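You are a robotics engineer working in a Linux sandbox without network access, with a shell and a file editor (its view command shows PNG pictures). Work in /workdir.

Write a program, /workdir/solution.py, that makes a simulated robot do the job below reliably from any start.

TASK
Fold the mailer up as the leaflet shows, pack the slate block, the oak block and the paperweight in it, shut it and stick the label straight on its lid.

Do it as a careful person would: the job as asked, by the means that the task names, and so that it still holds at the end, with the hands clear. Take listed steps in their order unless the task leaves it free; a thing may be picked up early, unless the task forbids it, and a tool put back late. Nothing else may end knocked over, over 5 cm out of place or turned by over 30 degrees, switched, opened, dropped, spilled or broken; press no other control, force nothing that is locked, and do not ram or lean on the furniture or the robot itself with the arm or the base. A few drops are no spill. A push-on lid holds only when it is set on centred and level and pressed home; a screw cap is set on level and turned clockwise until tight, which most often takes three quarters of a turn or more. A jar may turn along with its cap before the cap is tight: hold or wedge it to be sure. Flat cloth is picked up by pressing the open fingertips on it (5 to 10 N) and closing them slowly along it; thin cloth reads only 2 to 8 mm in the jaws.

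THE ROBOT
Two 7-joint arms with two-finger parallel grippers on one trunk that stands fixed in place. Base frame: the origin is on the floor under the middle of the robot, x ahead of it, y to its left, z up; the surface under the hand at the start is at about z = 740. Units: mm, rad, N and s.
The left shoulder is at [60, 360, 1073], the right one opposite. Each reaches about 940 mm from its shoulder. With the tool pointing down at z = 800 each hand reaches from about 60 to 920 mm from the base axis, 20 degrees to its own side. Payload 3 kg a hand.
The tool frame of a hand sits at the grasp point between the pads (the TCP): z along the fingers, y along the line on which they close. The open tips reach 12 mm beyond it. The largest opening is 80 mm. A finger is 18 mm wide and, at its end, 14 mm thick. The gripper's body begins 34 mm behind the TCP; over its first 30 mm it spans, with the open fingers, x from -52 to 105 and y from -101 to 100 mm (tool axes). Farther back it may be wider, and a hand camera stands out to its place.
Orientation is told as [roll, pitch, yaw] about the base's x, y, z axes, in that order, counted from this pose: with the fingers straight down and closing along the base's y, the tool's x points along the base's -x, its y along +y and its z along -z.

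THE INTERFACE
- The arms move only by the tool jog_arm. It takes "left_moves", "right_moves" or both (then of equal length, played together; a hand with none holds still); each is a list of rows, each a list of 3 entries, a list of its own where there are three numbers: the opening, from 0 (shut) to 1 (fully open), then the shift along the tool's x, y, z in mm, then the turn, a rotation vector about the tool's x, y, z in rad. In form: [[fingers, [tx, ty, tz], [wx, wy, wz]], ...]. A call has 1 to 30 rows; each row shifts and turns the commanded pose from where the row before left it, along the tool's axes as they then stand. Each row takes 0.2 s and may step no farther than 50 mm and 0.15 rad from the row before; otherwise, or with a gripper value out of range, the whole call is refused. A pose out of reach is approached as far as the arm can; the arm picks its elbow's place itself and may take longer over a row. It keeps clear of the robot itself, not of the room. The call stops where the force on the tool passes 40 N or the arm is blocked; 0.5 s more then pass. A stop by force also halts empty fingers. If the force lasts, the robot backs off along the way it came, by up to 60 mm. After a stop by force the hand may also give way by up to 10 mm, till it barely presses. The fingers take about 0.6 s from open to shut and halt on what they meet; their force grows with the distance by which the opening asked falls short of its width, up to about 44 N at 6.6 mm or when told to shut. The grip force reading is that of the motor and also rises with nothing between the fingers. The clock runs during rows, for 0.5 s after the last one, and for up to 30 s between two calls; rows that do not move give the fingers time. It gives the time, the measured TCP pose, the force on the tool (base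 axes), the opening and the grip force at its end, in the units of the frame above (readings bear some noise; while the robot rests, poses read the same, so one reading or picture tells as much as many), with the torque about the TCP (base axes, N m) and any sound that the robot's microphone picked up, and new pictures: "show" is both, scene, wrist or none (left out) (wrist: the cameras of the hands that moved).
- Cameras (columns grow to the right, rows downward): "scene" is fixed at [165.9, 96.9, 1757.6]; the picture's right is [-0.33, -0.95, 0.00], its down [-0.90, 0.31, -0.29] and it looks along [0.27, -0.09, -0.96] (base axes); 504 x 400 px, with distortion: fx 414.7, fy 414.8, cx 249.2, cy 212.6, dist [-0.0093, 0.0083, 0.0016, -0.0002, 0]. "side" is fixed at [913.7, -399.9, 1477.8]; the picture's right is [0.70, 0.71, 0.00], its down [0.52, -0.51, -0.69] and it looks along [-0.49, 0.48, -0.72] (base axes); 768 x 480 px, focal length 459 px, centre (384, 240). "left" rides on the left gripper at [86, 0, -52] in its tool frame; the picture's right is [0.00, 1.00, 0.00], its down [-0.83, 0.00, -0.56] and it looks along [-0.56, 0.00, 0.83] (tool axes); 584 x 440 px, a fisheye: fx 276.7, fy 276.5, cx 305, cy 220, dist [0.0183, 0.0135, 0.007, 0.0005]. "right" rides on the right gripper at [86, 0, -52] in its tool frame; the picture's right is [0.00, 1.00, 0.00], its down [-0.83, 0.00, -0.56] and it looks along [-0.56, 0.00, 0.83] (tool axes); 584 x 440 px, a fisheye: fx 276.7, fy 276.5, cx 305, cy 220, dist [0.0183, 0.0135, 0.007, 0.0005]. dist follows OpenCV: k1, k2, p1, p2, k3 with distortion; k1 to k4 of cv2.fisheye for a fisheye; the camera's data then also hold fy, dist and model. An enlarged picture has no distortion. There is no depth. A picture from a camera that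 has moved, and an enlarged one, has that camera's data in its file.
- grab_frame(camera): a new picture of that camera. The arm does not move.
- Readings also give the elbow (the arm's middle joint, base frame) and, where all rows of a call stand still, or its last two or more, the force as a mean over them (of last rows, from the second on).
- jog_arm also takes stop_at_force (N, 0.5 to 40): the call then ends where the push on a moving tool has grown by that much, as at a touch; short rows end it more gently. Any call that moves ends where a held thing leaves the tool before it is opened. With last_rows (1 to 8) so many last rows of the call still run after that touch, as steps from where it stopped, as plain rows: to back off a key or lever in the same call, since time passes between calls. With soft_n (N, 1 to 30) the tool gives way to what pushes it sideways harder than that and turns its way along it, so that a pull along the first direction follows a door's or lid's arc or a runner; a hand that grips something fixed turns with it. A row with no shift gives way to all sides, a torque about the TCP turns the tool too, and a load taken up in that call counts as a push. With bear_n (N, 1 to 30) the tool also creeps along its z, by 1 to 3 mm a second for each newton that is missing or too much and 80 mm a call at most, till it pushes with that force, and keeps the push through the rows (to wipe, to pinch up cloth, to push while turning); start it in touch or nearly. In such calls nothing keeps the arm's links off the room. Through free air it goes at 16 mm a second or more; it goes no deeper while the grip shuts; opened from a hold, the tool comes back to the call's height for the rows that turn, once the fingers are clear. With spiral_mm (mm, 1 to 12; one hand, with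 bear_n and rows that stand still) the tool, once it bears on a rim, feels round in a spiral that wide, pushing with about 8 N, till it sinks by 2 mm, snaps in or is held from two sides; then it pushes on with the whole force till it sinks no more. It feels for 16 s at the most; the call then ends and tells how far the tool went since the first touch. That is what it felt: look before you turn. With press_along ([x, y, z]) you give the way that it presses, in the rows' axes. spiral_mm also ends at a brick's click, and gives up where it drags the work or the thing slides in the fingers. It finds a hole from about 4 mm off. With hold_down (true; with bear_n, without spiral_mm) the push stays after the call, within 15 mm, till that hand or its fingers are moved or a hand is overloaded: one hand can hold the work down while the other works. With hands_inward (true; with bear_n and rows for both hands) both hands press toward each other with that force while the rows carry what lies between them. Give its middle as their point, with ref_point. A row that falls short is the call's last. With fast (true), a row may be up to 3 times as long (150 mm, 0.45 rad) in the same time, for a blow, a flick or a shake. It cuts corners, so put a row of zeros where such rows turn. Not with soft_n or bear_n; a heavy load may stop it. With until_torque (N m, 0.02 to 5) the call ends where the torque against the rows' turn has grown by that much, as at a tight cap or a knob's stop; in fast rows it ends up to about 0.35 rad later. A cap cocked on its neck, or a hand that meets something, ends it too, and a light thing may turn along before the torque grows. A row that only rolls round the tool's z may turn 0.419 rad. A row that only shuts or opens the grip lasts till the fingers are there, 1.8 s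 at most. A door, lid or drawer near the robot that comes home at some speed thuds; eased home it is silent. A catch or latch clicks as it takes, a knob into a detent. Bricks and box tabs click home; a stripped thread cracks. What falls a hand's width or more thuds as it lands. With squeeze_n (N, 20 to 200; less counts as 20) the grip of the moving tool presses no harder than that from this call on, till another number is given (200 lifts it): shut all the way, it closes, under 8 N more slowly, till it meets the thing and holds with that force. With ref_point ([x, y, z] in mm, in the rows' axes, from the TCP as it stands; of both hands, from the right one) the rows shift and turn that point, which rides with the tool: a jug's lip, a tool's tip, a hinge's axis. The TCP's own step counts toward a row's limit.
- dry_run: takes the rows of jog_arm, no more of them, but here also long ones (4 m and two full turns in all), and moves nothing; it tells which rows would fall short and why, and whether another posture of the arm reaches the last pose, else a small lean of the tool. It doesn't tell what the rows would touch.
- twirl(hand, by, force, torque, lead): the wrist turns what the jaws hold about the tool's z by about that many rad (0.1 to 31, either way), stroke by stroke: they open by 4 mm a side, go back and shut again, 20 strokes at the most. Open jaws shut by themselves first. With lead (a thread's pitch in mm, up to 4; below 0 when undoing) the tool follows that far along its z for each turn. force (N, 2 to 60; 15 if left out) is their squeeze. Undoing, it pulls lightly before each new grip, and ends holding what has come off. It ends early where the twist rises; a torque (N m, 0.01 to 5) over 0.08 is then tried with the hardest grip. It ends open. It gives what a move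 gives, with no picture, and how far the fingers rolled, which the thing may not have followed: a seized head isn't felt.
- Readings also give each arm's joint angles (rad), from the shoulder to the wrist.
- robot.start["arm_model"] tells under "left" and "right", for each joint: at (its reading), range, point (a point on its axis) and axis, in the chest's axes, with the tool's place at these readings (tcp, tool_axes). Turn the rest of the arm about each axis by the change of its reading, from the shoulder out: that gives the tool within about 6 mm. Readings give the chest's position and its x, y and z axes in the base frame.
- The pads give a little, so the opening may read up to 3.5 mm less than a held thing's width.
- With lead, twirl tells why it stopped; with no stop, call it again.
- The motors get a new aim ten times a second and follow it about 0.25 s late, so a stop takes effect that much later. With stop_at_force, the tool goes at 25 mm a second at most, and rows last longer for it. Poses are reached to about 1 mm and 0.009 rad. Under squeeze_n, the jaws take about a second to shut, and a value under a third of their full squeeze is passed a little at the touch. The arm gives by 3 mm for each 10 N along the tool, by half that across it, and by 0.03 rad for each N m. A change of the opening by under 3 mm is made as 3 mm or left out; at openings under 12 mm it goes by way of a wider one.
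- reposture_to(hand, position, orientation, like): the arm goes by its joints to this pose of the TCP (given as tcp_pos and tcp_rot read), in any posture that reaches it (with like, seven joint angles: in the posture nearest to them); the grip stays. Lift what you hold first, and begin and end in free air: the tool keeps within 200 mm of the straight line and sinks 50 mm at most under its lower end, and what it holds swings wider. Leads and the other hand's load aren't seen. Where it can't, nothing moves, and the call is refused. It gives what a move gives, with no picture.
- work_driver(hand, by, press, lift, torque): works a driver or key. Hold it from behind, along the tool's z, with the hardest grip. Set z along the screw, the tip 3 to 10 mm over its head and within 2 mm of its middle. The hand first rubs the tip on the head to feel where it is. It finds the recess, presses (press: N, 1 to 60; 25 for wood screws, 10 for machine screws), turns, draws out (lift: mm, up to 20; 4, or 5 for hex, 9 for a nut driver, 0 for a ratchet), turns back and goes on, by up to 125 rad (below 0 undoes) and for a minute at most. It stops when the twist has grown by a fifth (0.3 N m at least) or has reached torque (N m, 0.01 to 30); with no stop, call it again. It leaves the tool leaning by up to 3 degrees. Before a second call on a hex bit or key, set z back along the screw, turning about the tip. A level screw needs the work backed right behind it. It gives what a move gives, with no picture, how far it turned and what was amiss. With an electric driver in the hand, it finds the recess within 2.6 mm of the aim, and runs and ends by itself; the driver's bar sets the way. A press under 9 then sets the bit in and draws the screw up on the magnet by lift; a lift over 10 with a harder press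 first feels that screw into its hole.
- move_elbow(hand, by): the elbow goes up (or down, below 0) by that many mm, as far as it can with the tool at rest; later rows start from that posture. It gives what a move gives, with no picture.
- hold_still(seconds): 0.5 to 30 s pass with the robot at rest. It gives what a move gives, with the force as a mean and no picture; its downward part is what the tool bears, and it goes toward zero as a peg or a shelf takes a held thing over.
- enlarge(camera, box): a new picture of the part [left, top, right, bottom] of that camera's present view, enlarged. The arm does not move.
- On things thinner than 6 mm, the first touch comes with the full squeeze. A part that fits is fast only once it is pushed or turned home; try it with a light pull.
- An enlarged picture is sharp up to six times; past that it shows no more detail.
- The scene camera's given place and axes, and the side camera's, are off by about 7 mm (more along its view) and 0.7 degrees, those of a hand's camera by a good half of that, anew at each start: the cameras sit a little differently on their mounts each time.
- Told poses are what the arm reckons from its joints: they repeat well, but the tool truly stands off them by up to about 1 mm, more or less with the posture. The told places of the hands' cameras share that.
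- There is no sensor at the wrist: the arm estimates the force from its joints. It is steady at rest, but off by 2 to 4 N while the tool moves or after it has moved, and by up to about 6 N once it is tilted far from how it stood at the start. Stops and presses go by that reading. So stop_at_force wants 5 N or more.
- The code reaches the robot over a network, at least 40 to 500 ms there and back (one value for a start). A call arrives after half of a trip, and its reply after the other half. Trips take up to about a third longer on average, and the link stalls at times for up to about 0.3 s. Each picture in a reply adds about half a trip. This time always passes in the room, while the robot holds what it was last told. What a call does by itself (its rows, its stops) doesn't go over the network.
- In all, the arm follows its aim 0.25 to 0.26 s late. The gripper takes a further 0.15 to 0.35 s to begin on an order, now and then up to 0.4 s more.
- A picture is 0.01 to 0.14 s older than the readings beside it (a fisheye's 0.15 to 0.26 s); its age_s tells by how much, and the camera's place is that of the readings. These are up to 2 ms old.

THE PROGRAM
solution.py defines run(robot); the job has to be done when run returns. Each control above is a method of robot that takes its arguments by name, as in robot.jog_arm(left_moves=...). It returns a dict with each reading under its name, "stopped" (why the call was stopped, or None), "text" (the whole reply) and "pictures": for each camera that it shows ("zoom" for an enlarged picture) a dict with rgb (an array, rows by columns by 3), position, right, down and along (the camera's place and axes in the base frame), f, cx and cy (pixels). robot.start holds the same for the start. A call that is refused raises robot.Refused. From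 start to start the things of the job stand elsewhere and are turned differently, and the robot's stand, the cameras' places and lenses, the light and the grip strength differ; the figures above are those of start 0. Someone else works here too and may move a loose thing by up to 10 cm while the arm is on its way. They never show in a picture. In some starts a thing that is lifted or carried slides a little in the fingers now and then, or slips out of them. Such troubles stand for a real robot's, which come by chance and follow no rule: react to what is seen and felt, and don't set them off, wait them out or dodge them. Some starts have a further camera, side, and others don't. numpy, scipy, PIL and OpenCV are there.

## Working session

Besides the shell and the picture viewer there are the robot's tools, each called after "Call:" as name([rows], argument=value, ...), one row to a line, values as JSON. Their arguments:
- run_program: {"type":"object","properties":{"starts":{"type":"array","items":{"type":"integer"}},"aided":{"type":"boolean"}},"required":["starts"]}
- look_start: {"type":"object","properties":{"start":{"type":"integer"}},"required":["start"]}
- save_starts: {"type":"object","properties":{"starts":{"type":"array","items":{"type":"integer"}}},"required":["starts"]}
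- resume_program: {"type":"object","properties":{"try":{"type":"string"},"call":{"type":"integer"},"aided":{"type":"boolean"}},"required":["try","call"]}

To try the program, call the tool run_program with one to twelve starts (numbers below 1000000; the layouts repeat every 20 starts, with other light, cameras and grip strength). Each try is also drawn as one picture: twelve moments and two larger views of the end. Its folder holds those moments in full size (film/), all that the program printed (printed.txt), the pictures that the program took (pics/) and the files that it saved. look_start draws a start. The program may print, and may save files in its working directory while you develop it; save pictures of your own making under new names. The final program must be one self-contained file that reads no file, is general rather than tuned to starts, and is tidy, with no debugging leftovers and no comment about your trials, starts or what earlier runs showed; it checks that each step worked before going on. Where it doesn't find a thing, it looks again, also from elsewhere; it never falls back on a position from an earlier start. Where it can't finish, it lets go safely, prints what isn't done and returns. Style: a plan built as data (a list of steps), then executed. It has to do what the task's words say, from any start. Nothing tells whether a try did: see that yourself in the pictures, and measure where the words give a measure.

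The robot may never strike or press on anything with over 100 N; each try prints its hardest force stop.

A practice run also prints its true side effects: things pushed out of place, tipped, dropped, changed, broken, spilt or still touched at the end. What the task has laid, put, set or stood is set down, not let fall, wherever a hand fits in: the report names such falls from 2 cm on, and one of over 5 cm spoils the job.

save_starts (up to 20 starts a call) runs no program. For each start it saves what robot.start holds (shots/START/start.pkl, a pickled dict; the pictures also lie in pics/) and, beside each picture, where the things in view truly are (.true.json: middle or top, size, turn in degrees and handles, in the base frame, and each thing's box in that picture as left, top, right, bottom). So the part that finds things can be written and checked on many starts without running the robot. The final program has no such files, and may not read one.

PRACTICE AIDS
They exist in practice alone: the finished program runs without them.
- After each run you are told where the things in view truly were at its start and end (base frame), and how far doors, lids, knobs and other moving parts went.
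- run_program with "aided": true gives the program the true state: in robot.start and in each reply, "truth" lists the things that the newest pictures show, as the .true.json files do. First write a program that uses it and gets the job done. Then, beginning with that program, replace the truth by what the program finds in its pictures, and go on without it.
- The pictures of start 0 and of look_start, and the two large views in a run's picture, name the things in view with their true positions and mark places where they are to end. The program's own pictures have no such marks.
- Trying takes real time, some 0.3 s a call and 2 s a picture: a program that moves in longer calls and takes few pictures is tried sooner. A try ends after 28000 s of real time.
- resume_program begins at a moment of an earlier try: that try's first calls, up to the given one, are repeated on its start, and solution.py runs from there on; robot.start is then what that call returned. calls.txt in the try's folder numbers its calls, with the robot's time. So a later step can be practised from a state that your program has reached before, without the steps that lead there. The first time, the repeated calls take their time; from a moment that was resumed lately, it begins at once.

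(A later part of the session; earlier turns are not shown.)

View /workdir/tmp/a.png

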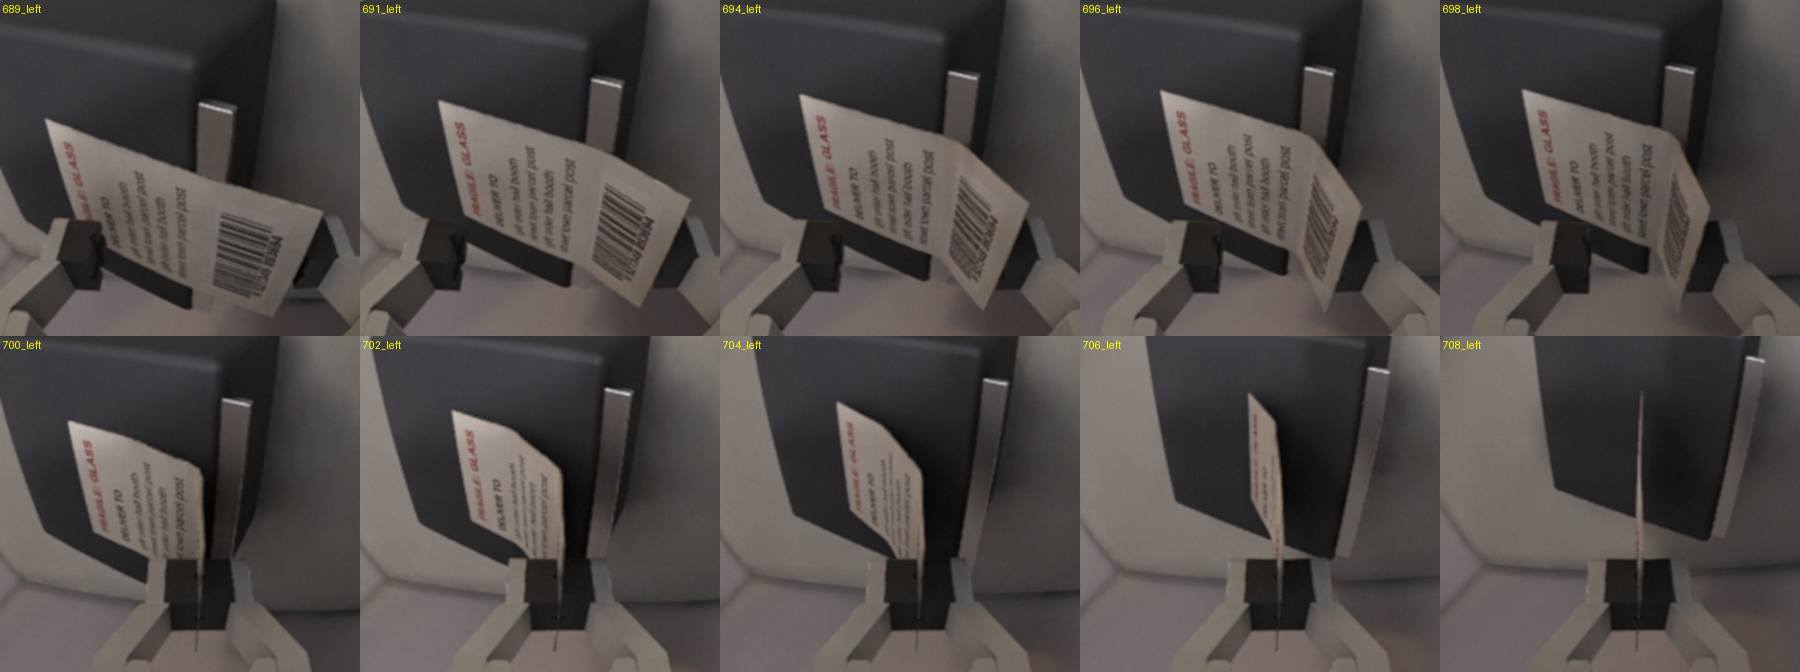

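```bash
cd /workdir; wc -l src/*; cat src/10_geo.py src/15_model.py src/20_steps.py
```

```text
   277 src/10_geo.py
   152 src/15_model.py
   152 src/20_steps.py
    71 src/25_arms.py
   254 src/30_vision.py
   257 src/35_eyes.py
   359 src/40_folds.py
   120 src/45_pack.py
   285 src/50_plan.py
   157 src/60_job.py
  2084 total
from collections import Counter, namedtuple
from contextlib import suppress
from copy import copy
from dataclasses import dataclass, replace
from functools import partial
from itertools import product

import cv2
import numpy as np
from scipy.optimize import least_squares
from scipy.spatial import cKDTree
from scipy.spatial.transform import Rotation

X, Y, Z = np.eye(3)
HANDS = ('left', 'right')
TABLE = 740.
FULL = 80.                      # the jaws' largest opening
DOWN = np.diag([-1., 1., -1.])  # the tool's axes at zero roll, pitch and yaw


class Setback(Exception):
    """A step did not do what it was meant to do."""


class Mishap(Setback):
    """A setback that says nothing against the way that was tried: a thing slipped or was moved."""


# ================================================================ geometry
# Lengths are in mm and angles in degrees. A pose is (position, tool axes, opening of the jaws).

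def vec(*v):
    return np.array(v, float)


def unit(v):
    return np.asarray(v, float) / np.linalg.norm(v)


def cross_matrix(v):
    return np.array([[0, -v[2], v[1]], [v[2], 0, -v[0]], [-v[1], v[0], 0]])


def rot(axis, degrees):
    K, angle = cross_matrix(unit(axis)), np.radians(degrees)
    return np.eye(3) + np.sin(angle) * K + (1 - np.cos(angle)) * K @ K


def wrapped(angle, period=360):
    return (angle + period / 2) % period - period / 2


def level_grid(xs, ys, z):
    return np.stack(np.broadcast_arrays(xs[:, None], ys[None], np.float64(TABLE + z)), -1)


def attitude(camera, lean=0., towards=0.):
    """Tool axes of a hand that points down with its camera at the bearing `camera`, and then has
    its wrist leant by `lean` towards the bearing `towards` (counted from x to y)."""
    return rot(rot(Z, towards) @ Y, lean) @ rot(Z, camera + 180) @ DOWN


def shifted(pose, x=0., y=0., z=0.):
    return pose[0] + vec(x, y, z), pose[1], pose[2]


def backed(pose, distance):
    return pose[0] - distance * pose[1][:, 2], pose[1], pose[2]


def opened(pose, opening):
    return pose[0], pose[1], opening


def mirrored(pose):
    return pose[0] * (-1, 1, 1), np.diag([-1, 1, 1]) @ pose[1] @ np.diag([1, -1, 1]), pose[2]


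class Place:
    """Where a thing stands on the table. With side = -1, poses in its frame are mirrored in x."""

    def __init__(self, x, y, yaw, side=1, lean=0):
        self.x, self.y, self.yaw, self.side = x, y, yaw, side
        self.origin, self.axes = vec(x, y, TABLE), rot(Z, yaw) @ rot(X, -lean) * (side, 1, 1)

    def seen_from(self, side):
        return Place(self.x, self.y, self.yaw, side)

    def points(self, local):
        return self.origin + np.asarray(local) @ self.axes.T

    def local(self, points):
        return (np.asarray(points) - self.origin) @ self.axes

    def pose(self, local):
        return self.points(local[0]), self.axes @ local[1] * (1, self.side, 1), local[2]

    def local_pose(self, pose):
        return self.local(pose[0]), self.axes.T @ pose[1] * (1, self.side, 1), pose[2]

    def towards(self, other, share):
        return Place(self.x + share * (other.x - self.x), self.y + share * (other.y - self.y),
                     self.yaw + share * self.turn_to(other), self.side)

    def distance(self, other):
        return np.hypot(other.x - self.x, other.y - self.y)

    def turn_to(self, other, period=360):
        return wrapped(other.yaw - self.yaw, period)


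BASE = Place(0, 0, 0)


# ---------------------------------------------------------------- the fingers

def finger_towards(R, direction):
    return 1 if R[:, 1] @ direction > 0 else -1


def support(R, points, push):
    """How far ahead, along `push`, the foremost of these points of the tool lies."""
    return (np.array(points, float) @ R.T @ push).max() * push


def tip_at(point, push, R, opening=0., finger=0):
    """The pose whose fingertip (+1 or -1; 0 for both) pushes on a face at `point`."""
    ys = (finger * opening / 2, finger * (opening / 2 + 14)) if finger else (-opening / 2 - 14, opening / 2 + 14)
    corners = np.array([(x, y, 12.) for x in (-8.7, 8.7) for y in ys])
    middle = corners.mean(0)
    return point - support(R, corners - middle, push) - R @ middle, R, opening


# ---------------------------------------------------------------- the mailer
# Its frame: x along the long walls, y towards the lid, z up from the table.

BOARD = 3.
FRONT_EDGE, LID_EDGE, TUCK_EDGE, FLAP_EDGE = -118.3, 218., 280., 232.5


def make_panels():
    """name: (parent, a point on the crease, the crease's axis, the outline on the flat blank)"""
    def whole(*half):
        return list(half) + [(-x, y) for x, y in half[::-1]]

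    panels = {
        'floor': (None, (0, 0), X, whole((93.3, -51.5), (93.3, 51.5))),
        'front': ('floor', (0, -51.5), -X, whole((90, -51.5), (90, -118.3), (11, -118.3), (9, -112.5), (4, -108.3))),
        'back': ('floor', (0, 51.5), X, whole((90, 51.5), (90, 118.3))),
        'lid': ('back', (0, 118.3), X, whole((82, 118.3), (82, 218))),
        'tuck': ('lid', (0, 218), X, whole((77.5, 218), (77.5, 260), (74, 270), (62, 279), (53, 280))),
    }
    ear = [(90, 54.7), (132.5, 54.7), (137.5, 59.5), (137.5, 100), (112, 115), (90, 115.5)]
    wing = [(82, 121), (96, 126), (108, 132), (119, 141), (130, 153), (140, 165.5), (140, 192), (82, 213)]
    for s in (1, -1):
        for name, parent, crease, outline in (
                ('front ear', 'front', 90, [(x, -y) for x, y in ear]),
                ('back ear', 'back', 90, ear),
                ('outer', 'floor', 93.3, [(93.3, -53), (160.3, -53), (160.3, 53), (93.3, 53)]),
                ('rim', ('outer', s), 160.3, [(160.3, -50), (167.1, -50), (167.1, 50), (160.3, 50)]),
                ('inner', ('rim', s), 167.1, [(167.1, -48.5), (232.5, -45.3), (232.5, 45.3), (167.1, 48.5)]),
                ('wing', 'lid', 82, wing)):
            panels[name, s] = (parent, (s * crease, 0), -s * Y, [(s * x, y) for x, y in outline])
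    return panels


PANELS = make_panels()


def panel_frame(name, angles):
    """(R, t) that takes points of the flat blank on this panel to where they are once folded."""
    parent, point, axis, _ = PANELS[name]
    if parent is None:
        return np.eye(3), np.zeros(3)
    R, t = panel_frame(parent, angles)
    if not angles.get(name):
        return R, t
    turn, pivot = rot(axis, angles[name]), vec(*point, BOARD / 2)
    return R @ turn, t + R @ (pivot - turn @ pivot)


def on_panel(name, angles, x, y, z=0.):
    R, t = panel_frame(name, angles)
    return t + R @ vec(x, y, z)


def panel_normal(name, angles):
    return panel_frame(name, angles)[0][:, 2]


def along_outline(outline, spacing):
    corners = np.array(outline, float)
    return np.vstack([np.linspace(a, b, 1 + int(np.linalg.norm(b - a) / spacing), endpoint=False)
                      for a, b in zip(corners, np.roll(corners, -1, 0))])


def mailer_points(angles):
    """A coarse cloud of points on the mailer, in its own frame."""
    clouds = []
    for name, (_, _, _, outline) in PANELS.items():
        R, t = panel_frame(name, angles)
        flat = along_outline(outline, 35)
        flat = np.vstack([flat, (flat[::2] + flat.mean(0)) / 2])
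        clouds.append(np.c_[flat, np.full(len(flat), BOARD / 2)] @ R.T + t)
    return np.vstack(clouds)


def mirrored_angles(angles, side):
    return {(name[0], name[1] * side) if isinstance(name, tuple) else name: angle for name, angle in angles.items()}


# ---------------------------------------------------------------- the other things

BLOCKS = {'slate block': (70, 34, 16), 'oak block': (56, 44, 16), 'paperweight': (52, 40, 18)}
LABEL_WIDTH, LABEL_LENGTH, FEEDER_TOP = 60., 85., 75.
TABLE_WIDTH, LEAFLET_LEAN = 890., 27.


def rectangle(length, width):
    return np.array([(1, 1), (-1, 1), (-1, -1), (1, -1)]) * (length / 2, width / 2)


def block_box(name, place):
    length, width, height = BLOCKS[name]
    return place, (-length / 2, -width / 2, 0), (length / 2, width / 2, height)


@dataclass
class World:
    """What is known of the table and of the things on it."""
    mailer: Place
    angles: dict        # how far each panel is folded
    blocks: dict        # the places of those that are not yet packed
    feeder: Place       # of the label on it, whose free end points along -y
    edge: float         # x of the table's near edge
    bench: float        # y of the table's right edge, beside the bench
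    leaflet: Place      # of the middle of its foot, in the plane of the leaning sheet
    latched: tuple = ()     # the ends at which a tab has clicked home
    filled: float = 0.      # how much of the mailer's floor is seen to be covered (mm²)
    peeled: tuple = None    # while the label is carried: the hand, and the side and the slew of its grip
    label: Place = None     # once it lies on the lid
    pressed: bool = False   # whether the label has been pressed on

    def folded(self, angles):
        return replace(self, angles={**self.angles, **angles})

    def with_latched(self, end):
        square = {(panel, end): 90 for panel in ('front ear', 'back ear', 'outer', 'rim', 'inner')}
        return replace(self.folded({**square, 'front': 89, 'back': 89}), latched=tuple({*self.latched, end}))

    def locked(self, end):
        return end in self.latched and self.angles['outer', end] > 75

    def is_fast(self, hinge):
        """Whether a locked side wall holds this hinge."""
        if isinstance(hinge, tuple):
            return hinge[0] != 'wing' and hinge[1] in self.latched
        return hinge in ('front', 'back') and bool(self.latched)

    def carries_label(self, hand):
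        return bool(self.peeled) and self.peeled[0] == hand

    def is_in_mailer(self, place):
        return len(self.latched) == 2 and (abs(self.mailer.local(place.origin)[:2]) < (90, 50)).all()

    def fixtures(self):
        """Boxes round the wall, the bench and what stands on it, the leaflet, the feeder, the robot's stand and its mast."""
        far = 2000
        return [(BASE, (-far, self.bench + TABLE_WIDTH, -far), (far, far, far)),
                (BASE, (self.edge - 20, -far, -far), (far, self.bench - 22, 125)),
                (BASE, (self.edge + 380, -far, 0), (far, self.bench - 30, 240)),
                (self.leaflet, (-235, -12, 0), (235, 200, 315)),
                (self.feeder, (-60, -18, 0), (60, 100, FEEDER_TOP)),
                (BASE, (-far, -far, -far), (165, far, 15)),
                (BASE, (-190, -20, -far), (-150, 20, far))]


# ================================================================ a model of the arms and the room

class Linkage:
    """Kinematics of one arm, for many postures (rows of joint angles) at a time."""

    # Balls that cover the hand, in the tool's frame: x, y, z and radius.
    HAND = np.array([(0, 0, z, 46) for z in (-245, -210, -175, -140)]
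                    + [(0, y, -62, 28) for y in np.linspace(-75, 75, 7)]
                    + [(93, 0, -60, 20), (74, 0, -73, 14), (54, 0, -87, 14), (-32, 0, -62, 22)]
                    + [(0, y, z, 14) for y in (-47, 47) for z in (-2, -22)], float)
    SHOULDERS = np.array([(0, y, -88, 34) for y in (-72, -40, 40, 72)], float)

    def __init__(self, start, hand):
        model, chest = start['arm_model'][hand], vec(*start['chest position'])
        self.at, self.range = np.array(model['at']), np.array(model['range'])
        self.points = np.array(model['point']) + chest
        self.axes = np.array([unit(axis) for axis in model['axis']])
        self.crosses = [cross_matrix(axis) for axis in self.axes]
        self.tcp, self.tool = np.array(model['tcp']) + chest, np.array(model['tool_axes']).T
        self.handedness = 1 if hand == 'right' else -1
        self.rest = vec(0, -.3, 0, 2.55, 0, .87, 0)
        self.seeds = np.random.default_rng(0).uniform([-2, -1.2, -2.4, 1.2, -2, 0, -3], [2, 1.2, 2.4, 2.8, 2, 2.4, 1.5], (70, 7))

    def forward(self, q):
        R, t = np.tile(np.eye(3), (len(q), 1, 1)), np.zeros((len(q), 3))
        points, axes = np.empty((2, len(q), 7, 3))
        sines, cosines = np.sin(q - self.at)[:, :, None, None], np.cos(q - self.at)[:, :, None, None]
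        for i, K in enumerate(self.crosses):
            points[:, i], axes[:, i] = R @ self.points[i] + t, R @ self.axes[i]
            R = R @ (np.eye(3) + sines[:, i] * K + (1 - cosines[:, i]) * (K @ K))
            t = points[:, i] - R @ self.points[i]
        return R @ self.tcp + t, R @ self.tool, points, axes

    def tool_pose(self, posture):
        tcp, tool = self.forward(posture[None])[:2]
        return tcp[0], tool[0]

    @staticmethod
    def jacobian(tcp, points, axes):
        return np.concatenate([np.cross(axes, tcp[:, None] - points) / 300, axes], 2)

    def agility(self, q):
        """How far the postures are from singular ones, near which the arm may swing unforeseeably."""
        tcp, _, points, axes = self.forward(q)
        J = self.jacobian(tcp, points, axes)
        return np.sqrt(abs(np.linalg.eigvalsh(J.transpose(0, 2, 1) @ J)[:, 0]))

    def follow(self, q, p, R, rounds=2):
        """The postures after the least change that takes the tool to a pose, and how far they miss it."""
        for _ in range(rounds):
            tcp, tool, points, axes = self.forward(q)
            error = np.c_[(p - tcp) / 300, Rotation.from_matrix(R @ tool.transpose(0, 2, 1)).as_rotvec()]
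            J = self.jacobian(tcp, points, axes)
            change = (J @ np.linalg.solve(J.transpose(0, 2, 1) @ J + 1e-3 * np.eye(6), error[:, :, None]))[:, :, 0]
            q = q + change / np.maximum(1, abs(change).max(1, keepdims=True) / .5)
        return q, 300 * np.linalg.norm(error, axis=1)

    def postures(self, p, R, known):
        """Postures of many kinds that reach a pose, the one next to `known` first."""
        q = np.vstack([known, self.rest, self.seeds])
        for _ in range(18):
            q, miss = self.follow(np.clip(q, *self.range.T), p, R, 1)
        found = []
        for candidate in q[(miss < 2) & (self.slack(q) > .05)]:
            if all(abs(candidate - other).max() > .25 for other in found):
                found.append(candidate)
        return np.array(found).reshape(-1, 7)

    def slack(self, q):
        """How far the joints are from their ends, and the elbow from being straight (rad)."""
        return np.minimum(np.minimum(q - self.range[:, 0], self.range[:, 1] - q).min(-1), q[..., 3] - .55)

    def way(self, start, ends, count):
        """Postures on the ways from one to each of several others: straight in the joints, but with the tool kept up."""
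        q = np.linspace(start, ends, count).reshape(-1, 7)
        lowest = np.tile(np.minimum(self.forward(ends)[0][:, 2], self.tool_pose(start)[0][2]), count)
        for _ in range(2):
            tcp, _, points, axes = self.forward(q)
            rise = np.cross(axes, tcp[:, None] - points)[..., 2]
            q = q + rise * (np.maximum(lowest - tcp[:, 2], 0) / (rise ** 2).sum(1))[:, None]
        return q.reshape(count, -1, 7)

    def wander(self, way):
        """How far the tool strays from the straight line on a way through postures, and how far it sinks below its ends."""
        tcps = self.forward(way.reshape(-1, 7))[0].reshape(*way.shape[:-1], 3)
        astray = np.linalg.norm(tcps - np.linspace(tcps[0], tcps[-1], len(tcps)), axis=-1).max(0)
        return astray, np.minimum(tcps[0], tcps[-1])[..., 2] - tcps[..., 2].min(0)

    def stations(self, start, end):
        """Postures on the way between two, so close together that the controller takes no other way."""
        for count in range(1, 7):
            stops = self.way(start, end[None], count + 1)[:, 0]
            astray, sink = self.wander(np.linspace(stops[:-1], stops[1:], 9))
            if astray.max() < 130 and sink.max() < 25 and abs(end - start).max() < 1.3 * count:
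                break
        return stops[1:-1]

    def balls(self, q):
        """Balls (x, y, z, radius) that cover the arm: 7 on its pillar and upper arm, 17 on the forearm, then the hand."""
        tcp, tool, points, axes = self.forward(q)
        shoulder, elbow, wrist, hub = points[:, 1], points[:, 3], points[:, 4], self.handedness * axes[:, 5]
        back = axes[:, 4] * np.sign((axes[:, 4] * (elbow - wrist)).sum(1, keepdims=True))
        rods = [(shoulder - 280 * Z, shoulder, 75, 4), (.7 * shoulder + .3 * points[:, 2], points[:, 2], 62, 3),
                (elbow - 55 * axes[:, 3], elbow + 55 * axes[:, 3], 58, 3), (wrist + 210 * back, elbow, 60, 4),
                (wrist + 90 * hub + 30 * back, wrist + 50 * hub + 200 * back, 36, 5),
                (wrist, wrist + 80 * hub, 52, 3), (wrist, tcp - 207 * tool[:, :, 2], 48, 2)]
        centres = [np.linspace(a, b, count, axis=1) for a, b, _, count in rods]
        centres.append(tcp[:, None] + self.HAND[:, :3] @ tool.transpose(0, 2, 1))
        radii = np.r_[np.repeat([rod[2] for rod in rods], [rod[3] for rod in rods]), self.HAND[:, 3]]
        return np.dstack([np.concatenate(centres, 1), np.broadcast_to(radii, (len(q), len(radii)))])


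PILLAR, UPPER_ARM, FOREARM, ARM, HAND, FINGERS = slice(0, 4), slice(0, 7), slice(7, 24), slice(0, 24), slice(24, None), slice(-4, None)


def as_balls(points):
    return np.c_[points, np.zeros(len(points))]


def gap(a, b):
    """The least gap between two sets of balls, for each posture."""
    a, b = (np.float32(balls - (500, 0, 900, 0)) for balls in (a, b))
    p, q = a[..., :3], np.swapaxes(b[..., :3], -1, -2)
    squares = (p * p).sum(-1, keepdims=True) + (q * q).sum(-2, keepdims=True) - 2 * p @ q
    return (np.sqrt(abs(squares)) - a[..., :, None, 3] - b[..., None, :, 3]).min((-1, -2))


def gap_between_arms(a, b):
    """How near the hands come to each other at the work is settled by the poses, so it counts only high above it."""
    aloft = np.maximum(a[..., FINGERS, 2].mean(-1), b[..., FINGERS, 2].mean(-1)) > TABLE + 290
    hands = np.where(aloft, gap(a[..., HAND, :], b[..., HAND, :]) + 10, np.inf)
    return np.min([gap(a[..., ARM, :], b), gap(a[..., HAND, :], b[..., ARM, :]), hands], 0)


def clearance(balls, boxes):
    """The least gap between balls and upright boxes (place, lower corner, upper corner)."""
    least = np.full(balls.shape[:-2], 999.)
    for place, lower, upper in boxes:
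        local = place.local(balls[..., :3])
        beyond = np.maximum(np.subtract(lower, local), local - upper)
        outside = np.linalg.norm(np.maximum(beyond, 0), axis=-1) + np.minimum(beyond.max(-1), 0)
        least = np.minimum(least, (outside - balls[..., 3]).min(-1))
    return least


def cloud_clearance(balls, cloud):
    gaps = np.full(balls.shape[:-1], 999.)
    near = np.linalg.norm(np.maximum(np.maximum(cloud.mins - balls[..., :3], balls[..., :3] - cloud.maxes), 0), axis=-1) < 130
    gaps[near] = cloud.query(balls[near][:, :3])[0] - balls[near][:, 3]
    return gaps.min(-1)


# ================================================================ the steps that plans are made of

Within = namedtuple('Within', 'place')              # the poses of the next steps are in this frame
Aloof = namedtuple('Aloof', 'place load')           # the same, while the hands and their load (balls) keep off the mailer
Reach = namedtuple('Reach', 'hand pose height')     # up to that height, across in a chosen posture, and down
Move = namedtuple('Move', 'paths speed options')    # {hand: poses} in step, at `speed` mm a row
Touch = namedtuple('Touch', 'hand pose')            # feels for the height of what lies under the pose
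Press = namedtuple('Press', 'hand force')           # after a Touch, pushes with this force vector
Wait = namedtuple('Wait', 'seconds')
Call = namedtuple('Call', 'function')               # function(job) senses, corrects or raises Setback
PutBack = namedtuple('PutBack', 'hand steps')       # from here on, how this hand sets its load down after a setback
Expect = namedtuple('Expect', 'world')              # the work is over, and this is what it should have led to


def move(hand, poses, speed, **options):
    return Move({hand: poses if isinstance(poses, list) else [poses]}, speed, options)


def note(**facts):
    """A step that records something about the world which the pictures would not show."""
    return Call(lambda job: setattr(job, 'world', replace(job.world, **facts)))


def raised_to(pose, height):
    return vec(*pose[0][:2], max(pose[0][2], TABLE + height)), pose[1], pose[2]


def in_step(now, paths, length, angle):
    """Cuts the paths of one hand or both into rows: a list of {hand: pose}."""
    rows, now = [], {hand: now[hand] for hand in paths}
    for i in range(max(map(len, paths.values()))):
        goals = {hand: path[min(i, len(path) - 1)] for hand, path in paths.items()}
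        twists = {hand: Rotation.from_matrix(now[hand][1].T @ goal[1]).as_rotvec() for hand, goal in goals.items()}
        count = max(max(np.linalg.norm(goals[hand][0] - now[hand][0]) / length, np.linalg.norm(twists[hand]) / angle)
                    for hand in goals)
        count = max(1, int(np.ceil(count - 1e-6)))
        for share in np.arange(1, count + 1) / count:
            rows.append({hand: (now[hand][0] + share * (goal[0] - now[hand][0]),
                                now[hand][1] @ Rotation.from_rotvec(share * twists[hand]).as_matrix(), goal[2])
                         for hand, goal in goals.items()})
        now = goals
    return rows


class Rehearsal:
    """Plays steps on the model of the arms. Chooses the posture in which each Reach arrives, and
    tells the least margin (mm) that is then kept to the room, the other arm and the joints' ends."""

    ENOUGH = 45.

    def __init__(self, steps, aims):
        self.frames, self.legs = [dict(aims)], [[hand, None, 0] for hand in HANDS]
        self.loads, place, now = {}, Within(BASE), dict(aims)
        for index, step in enumerate(steps):
            first = len(self.frames)
            if isinstance(step, (Within, Aloof)):
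                place = step
            elif isinstance(step, Move):
                self.play(now, {hand: [place.place.pose(pose) for pose in path] for hand, path in step.paths.items()})
            elif isinstance(step, Touch):
                self.play(now, {step.hand: [place.place.pose(step.pose)]})
            elif isinstance(step, Reach):
                goal = place.place.pose(step.pose)
                self.play(now, {step.hand: [raised_to(now[step.hand], step.height)]})
                self.frames.append(dict(now))
                now[step.hand], first = raised_to(goal, step.height), len(self.frames)
                self.legs.append([step.hand, index, first])
                self.frames.append(dict(now))
                self.play(now, {step.hand: [goal]})
            if isinstance(place, Aloof):
                self.loads.update({id(pose): place.load for frame in self.frames[first:] for pose in frame.values()})
        self.frames.append(dict(now))

    def play(self, now, paths):
        for row in in_step(now, paths, 50, .2):
            now.update(row)
            last = self.frames[-1]
            if any(np.linalg.norm(now[h][0] - last[h][0]) > 22 or abs(now[h][1] - last[h][1]).max() > .1 for h in row):
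                self.frames.append(dict(now))

    def hand_balls(self):
        """Balls that cover all the room which the hands take up on their way, and which of them are to keep off the mailer."""
        poses = {id(pose): pose for hand, index, first in self.legs if index is not None for pose in self.poses_of(hand, first)}
        swept = []
        for key, (p, R, opening) in poses.items():
            balls = np.vstack([*self.loads.get(key, ()), Linkage.SHOULDERS, Linkage.HAND])
            balls[FINGERS, 1] *= (opening / 2 + 7) / 47
            swept.append(np.c_[p + balls[:, :3] @ R.T, balls[:, 3]])
        return np.vstack(swept), np.repeat([key in self.loads for key in poses], list(map(len, swept)))

    def poses_of(self, hand, first):
        end = min([start for h, _, start in self.legs if h == hand and start > first] + [len(self.frames)])
        return [frame[hand] for frame in self.frames[first:end]]

    @staticmethod
    def own_margin(linkage, q, boxes, cloud, with_hand=False):
        balls = linkage.balls(q.reshape(-1, 7)).reshape(*q.shape[:-1], -1, 4)
        outer = balls[..., FOREARM.start:, :] if with_hand else balls[..., FOREARM, :]
        cramped = (q[..., 3] > 2.65) & (-linkage.handedness * q[..., 4] > 1.1)      # the controller then wants more room
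        wrist = balls[..., FOREARM.stop - 5:, :]
        margins = [200 * linkage.slack(q), clearance(outer, boxes), cloud_clearance(outer, cloud),
                   (outer[..., 2] - outer[..., 3]).min(-1) - TABLE, gap(balls[..., UPPER_ARM, :], wrist) - 20,
                   np.where(cramped, gap(balls[..., PILLAR, :], wrist) - 90, np.inf)]
        return np.min(margins, (0, 1)), balls

    def try_leg(self, linkage, starts, poses, boxes, cloud):
        """The best few of these postures: their margins, and their joints and balls at each pose."""
        q, track, strain, last = starts, [], np.zeros(len(starts)), None
        for pose in poses:
            if pose is not last:
                after, miss = linkage.follow(q, *pose[:2])
                strain = np.maximum(strain, np.maximum(abs(after - q).max(1) / .7, miss / 25))
                q, last = after, pose
                track.append(q)
        margins, balls = self.own_margin(linkage, np.array(track), boxes, cloud)
        agility = linkage.agility(np.vstack(track)).reshape(len(track), -1).min(0)
        margins = np.min([margins, 80 * (1 - strain), 300 * (agility - .07)], 0)
        times = np.cumsum([a is not b for a, b in zip(poses, [None] + poses)]) - 1
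        best = np.argsort(abs(starts - linkage.rest)[:, :6].sum(1) - np.minimum(margins, self.ENOUGH))[:12]
        return margins[best], np.array(track)[times][:, best], balls[times][:, best]

    def choose(self, linkages, joints, boxes, cloud, at_least=-np.inf):
        """Returns the margin, and the posture for each Reach by its place in the list of steps."""
        options, balls = [], {hand: np.zeros((len(self.frames), HAND.start + len(Linkage.HAND), 4)) for hand in HANDS}
        for hand, index, first in self.legs:
            poses, linkage = self.poses_of(hand, first), linkages[hand]
            starts = joints[hand][None] if index is None else linkage.postures(*poses[0][:2], joints[hand])
            if not len(starts):
                return -999., None
            options.append(self.try_leg(linkage, starts, poses, boxes, cloud))
            if index is not None and options[-1][0].max() < at_least:
                return options[-1][0].max(), None
            balls[hand][first:first + len(poses)] = options[-1][2][:, 0]
        for _ in range(2):
            least, postures, now = np.inf, {}, dict(joints)
            for (hand, index, first), (margins, track, swept) in zip(self.legs, options):
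                other = balls[HANDS[hand == 'left']][first:first + len(track), None]
                margins, effort = np.minimum(margins, gap_between_arms(swept, other).min(0) - 15), 0
                if index is not None:
                    way = linkages[hand].way(now[hand], track[0], 10)
                    free, passing = self.own_margin(linkages[hand], way[1:-1], boxes, cloud, with_hand=True)
                    astray = linkages[hand].wander(way)[0]
                    margins = np.min([margins, free, gap(passing, other[:1]).min(0) - 15, (300 - astray) / 2], 0)
                    effort = abs(track[0] - now[hand]).sum(1) + abs(track[0] - linkages[hand].rest)[:, :6].sum(1)
                best = np.argmax(np.minimum(margins, self.ENOUGH) - effort)
                postures[index], now[hand] = track[0, best], track[-1, best]
                balls[hand][first:first + len(track)] = swept[:, best]
                if index is not None or len(track) > 1 and abs(track[-1] - track[0]).max() > .3:
                    least = min(least, margins[best])
        return least, postures
```

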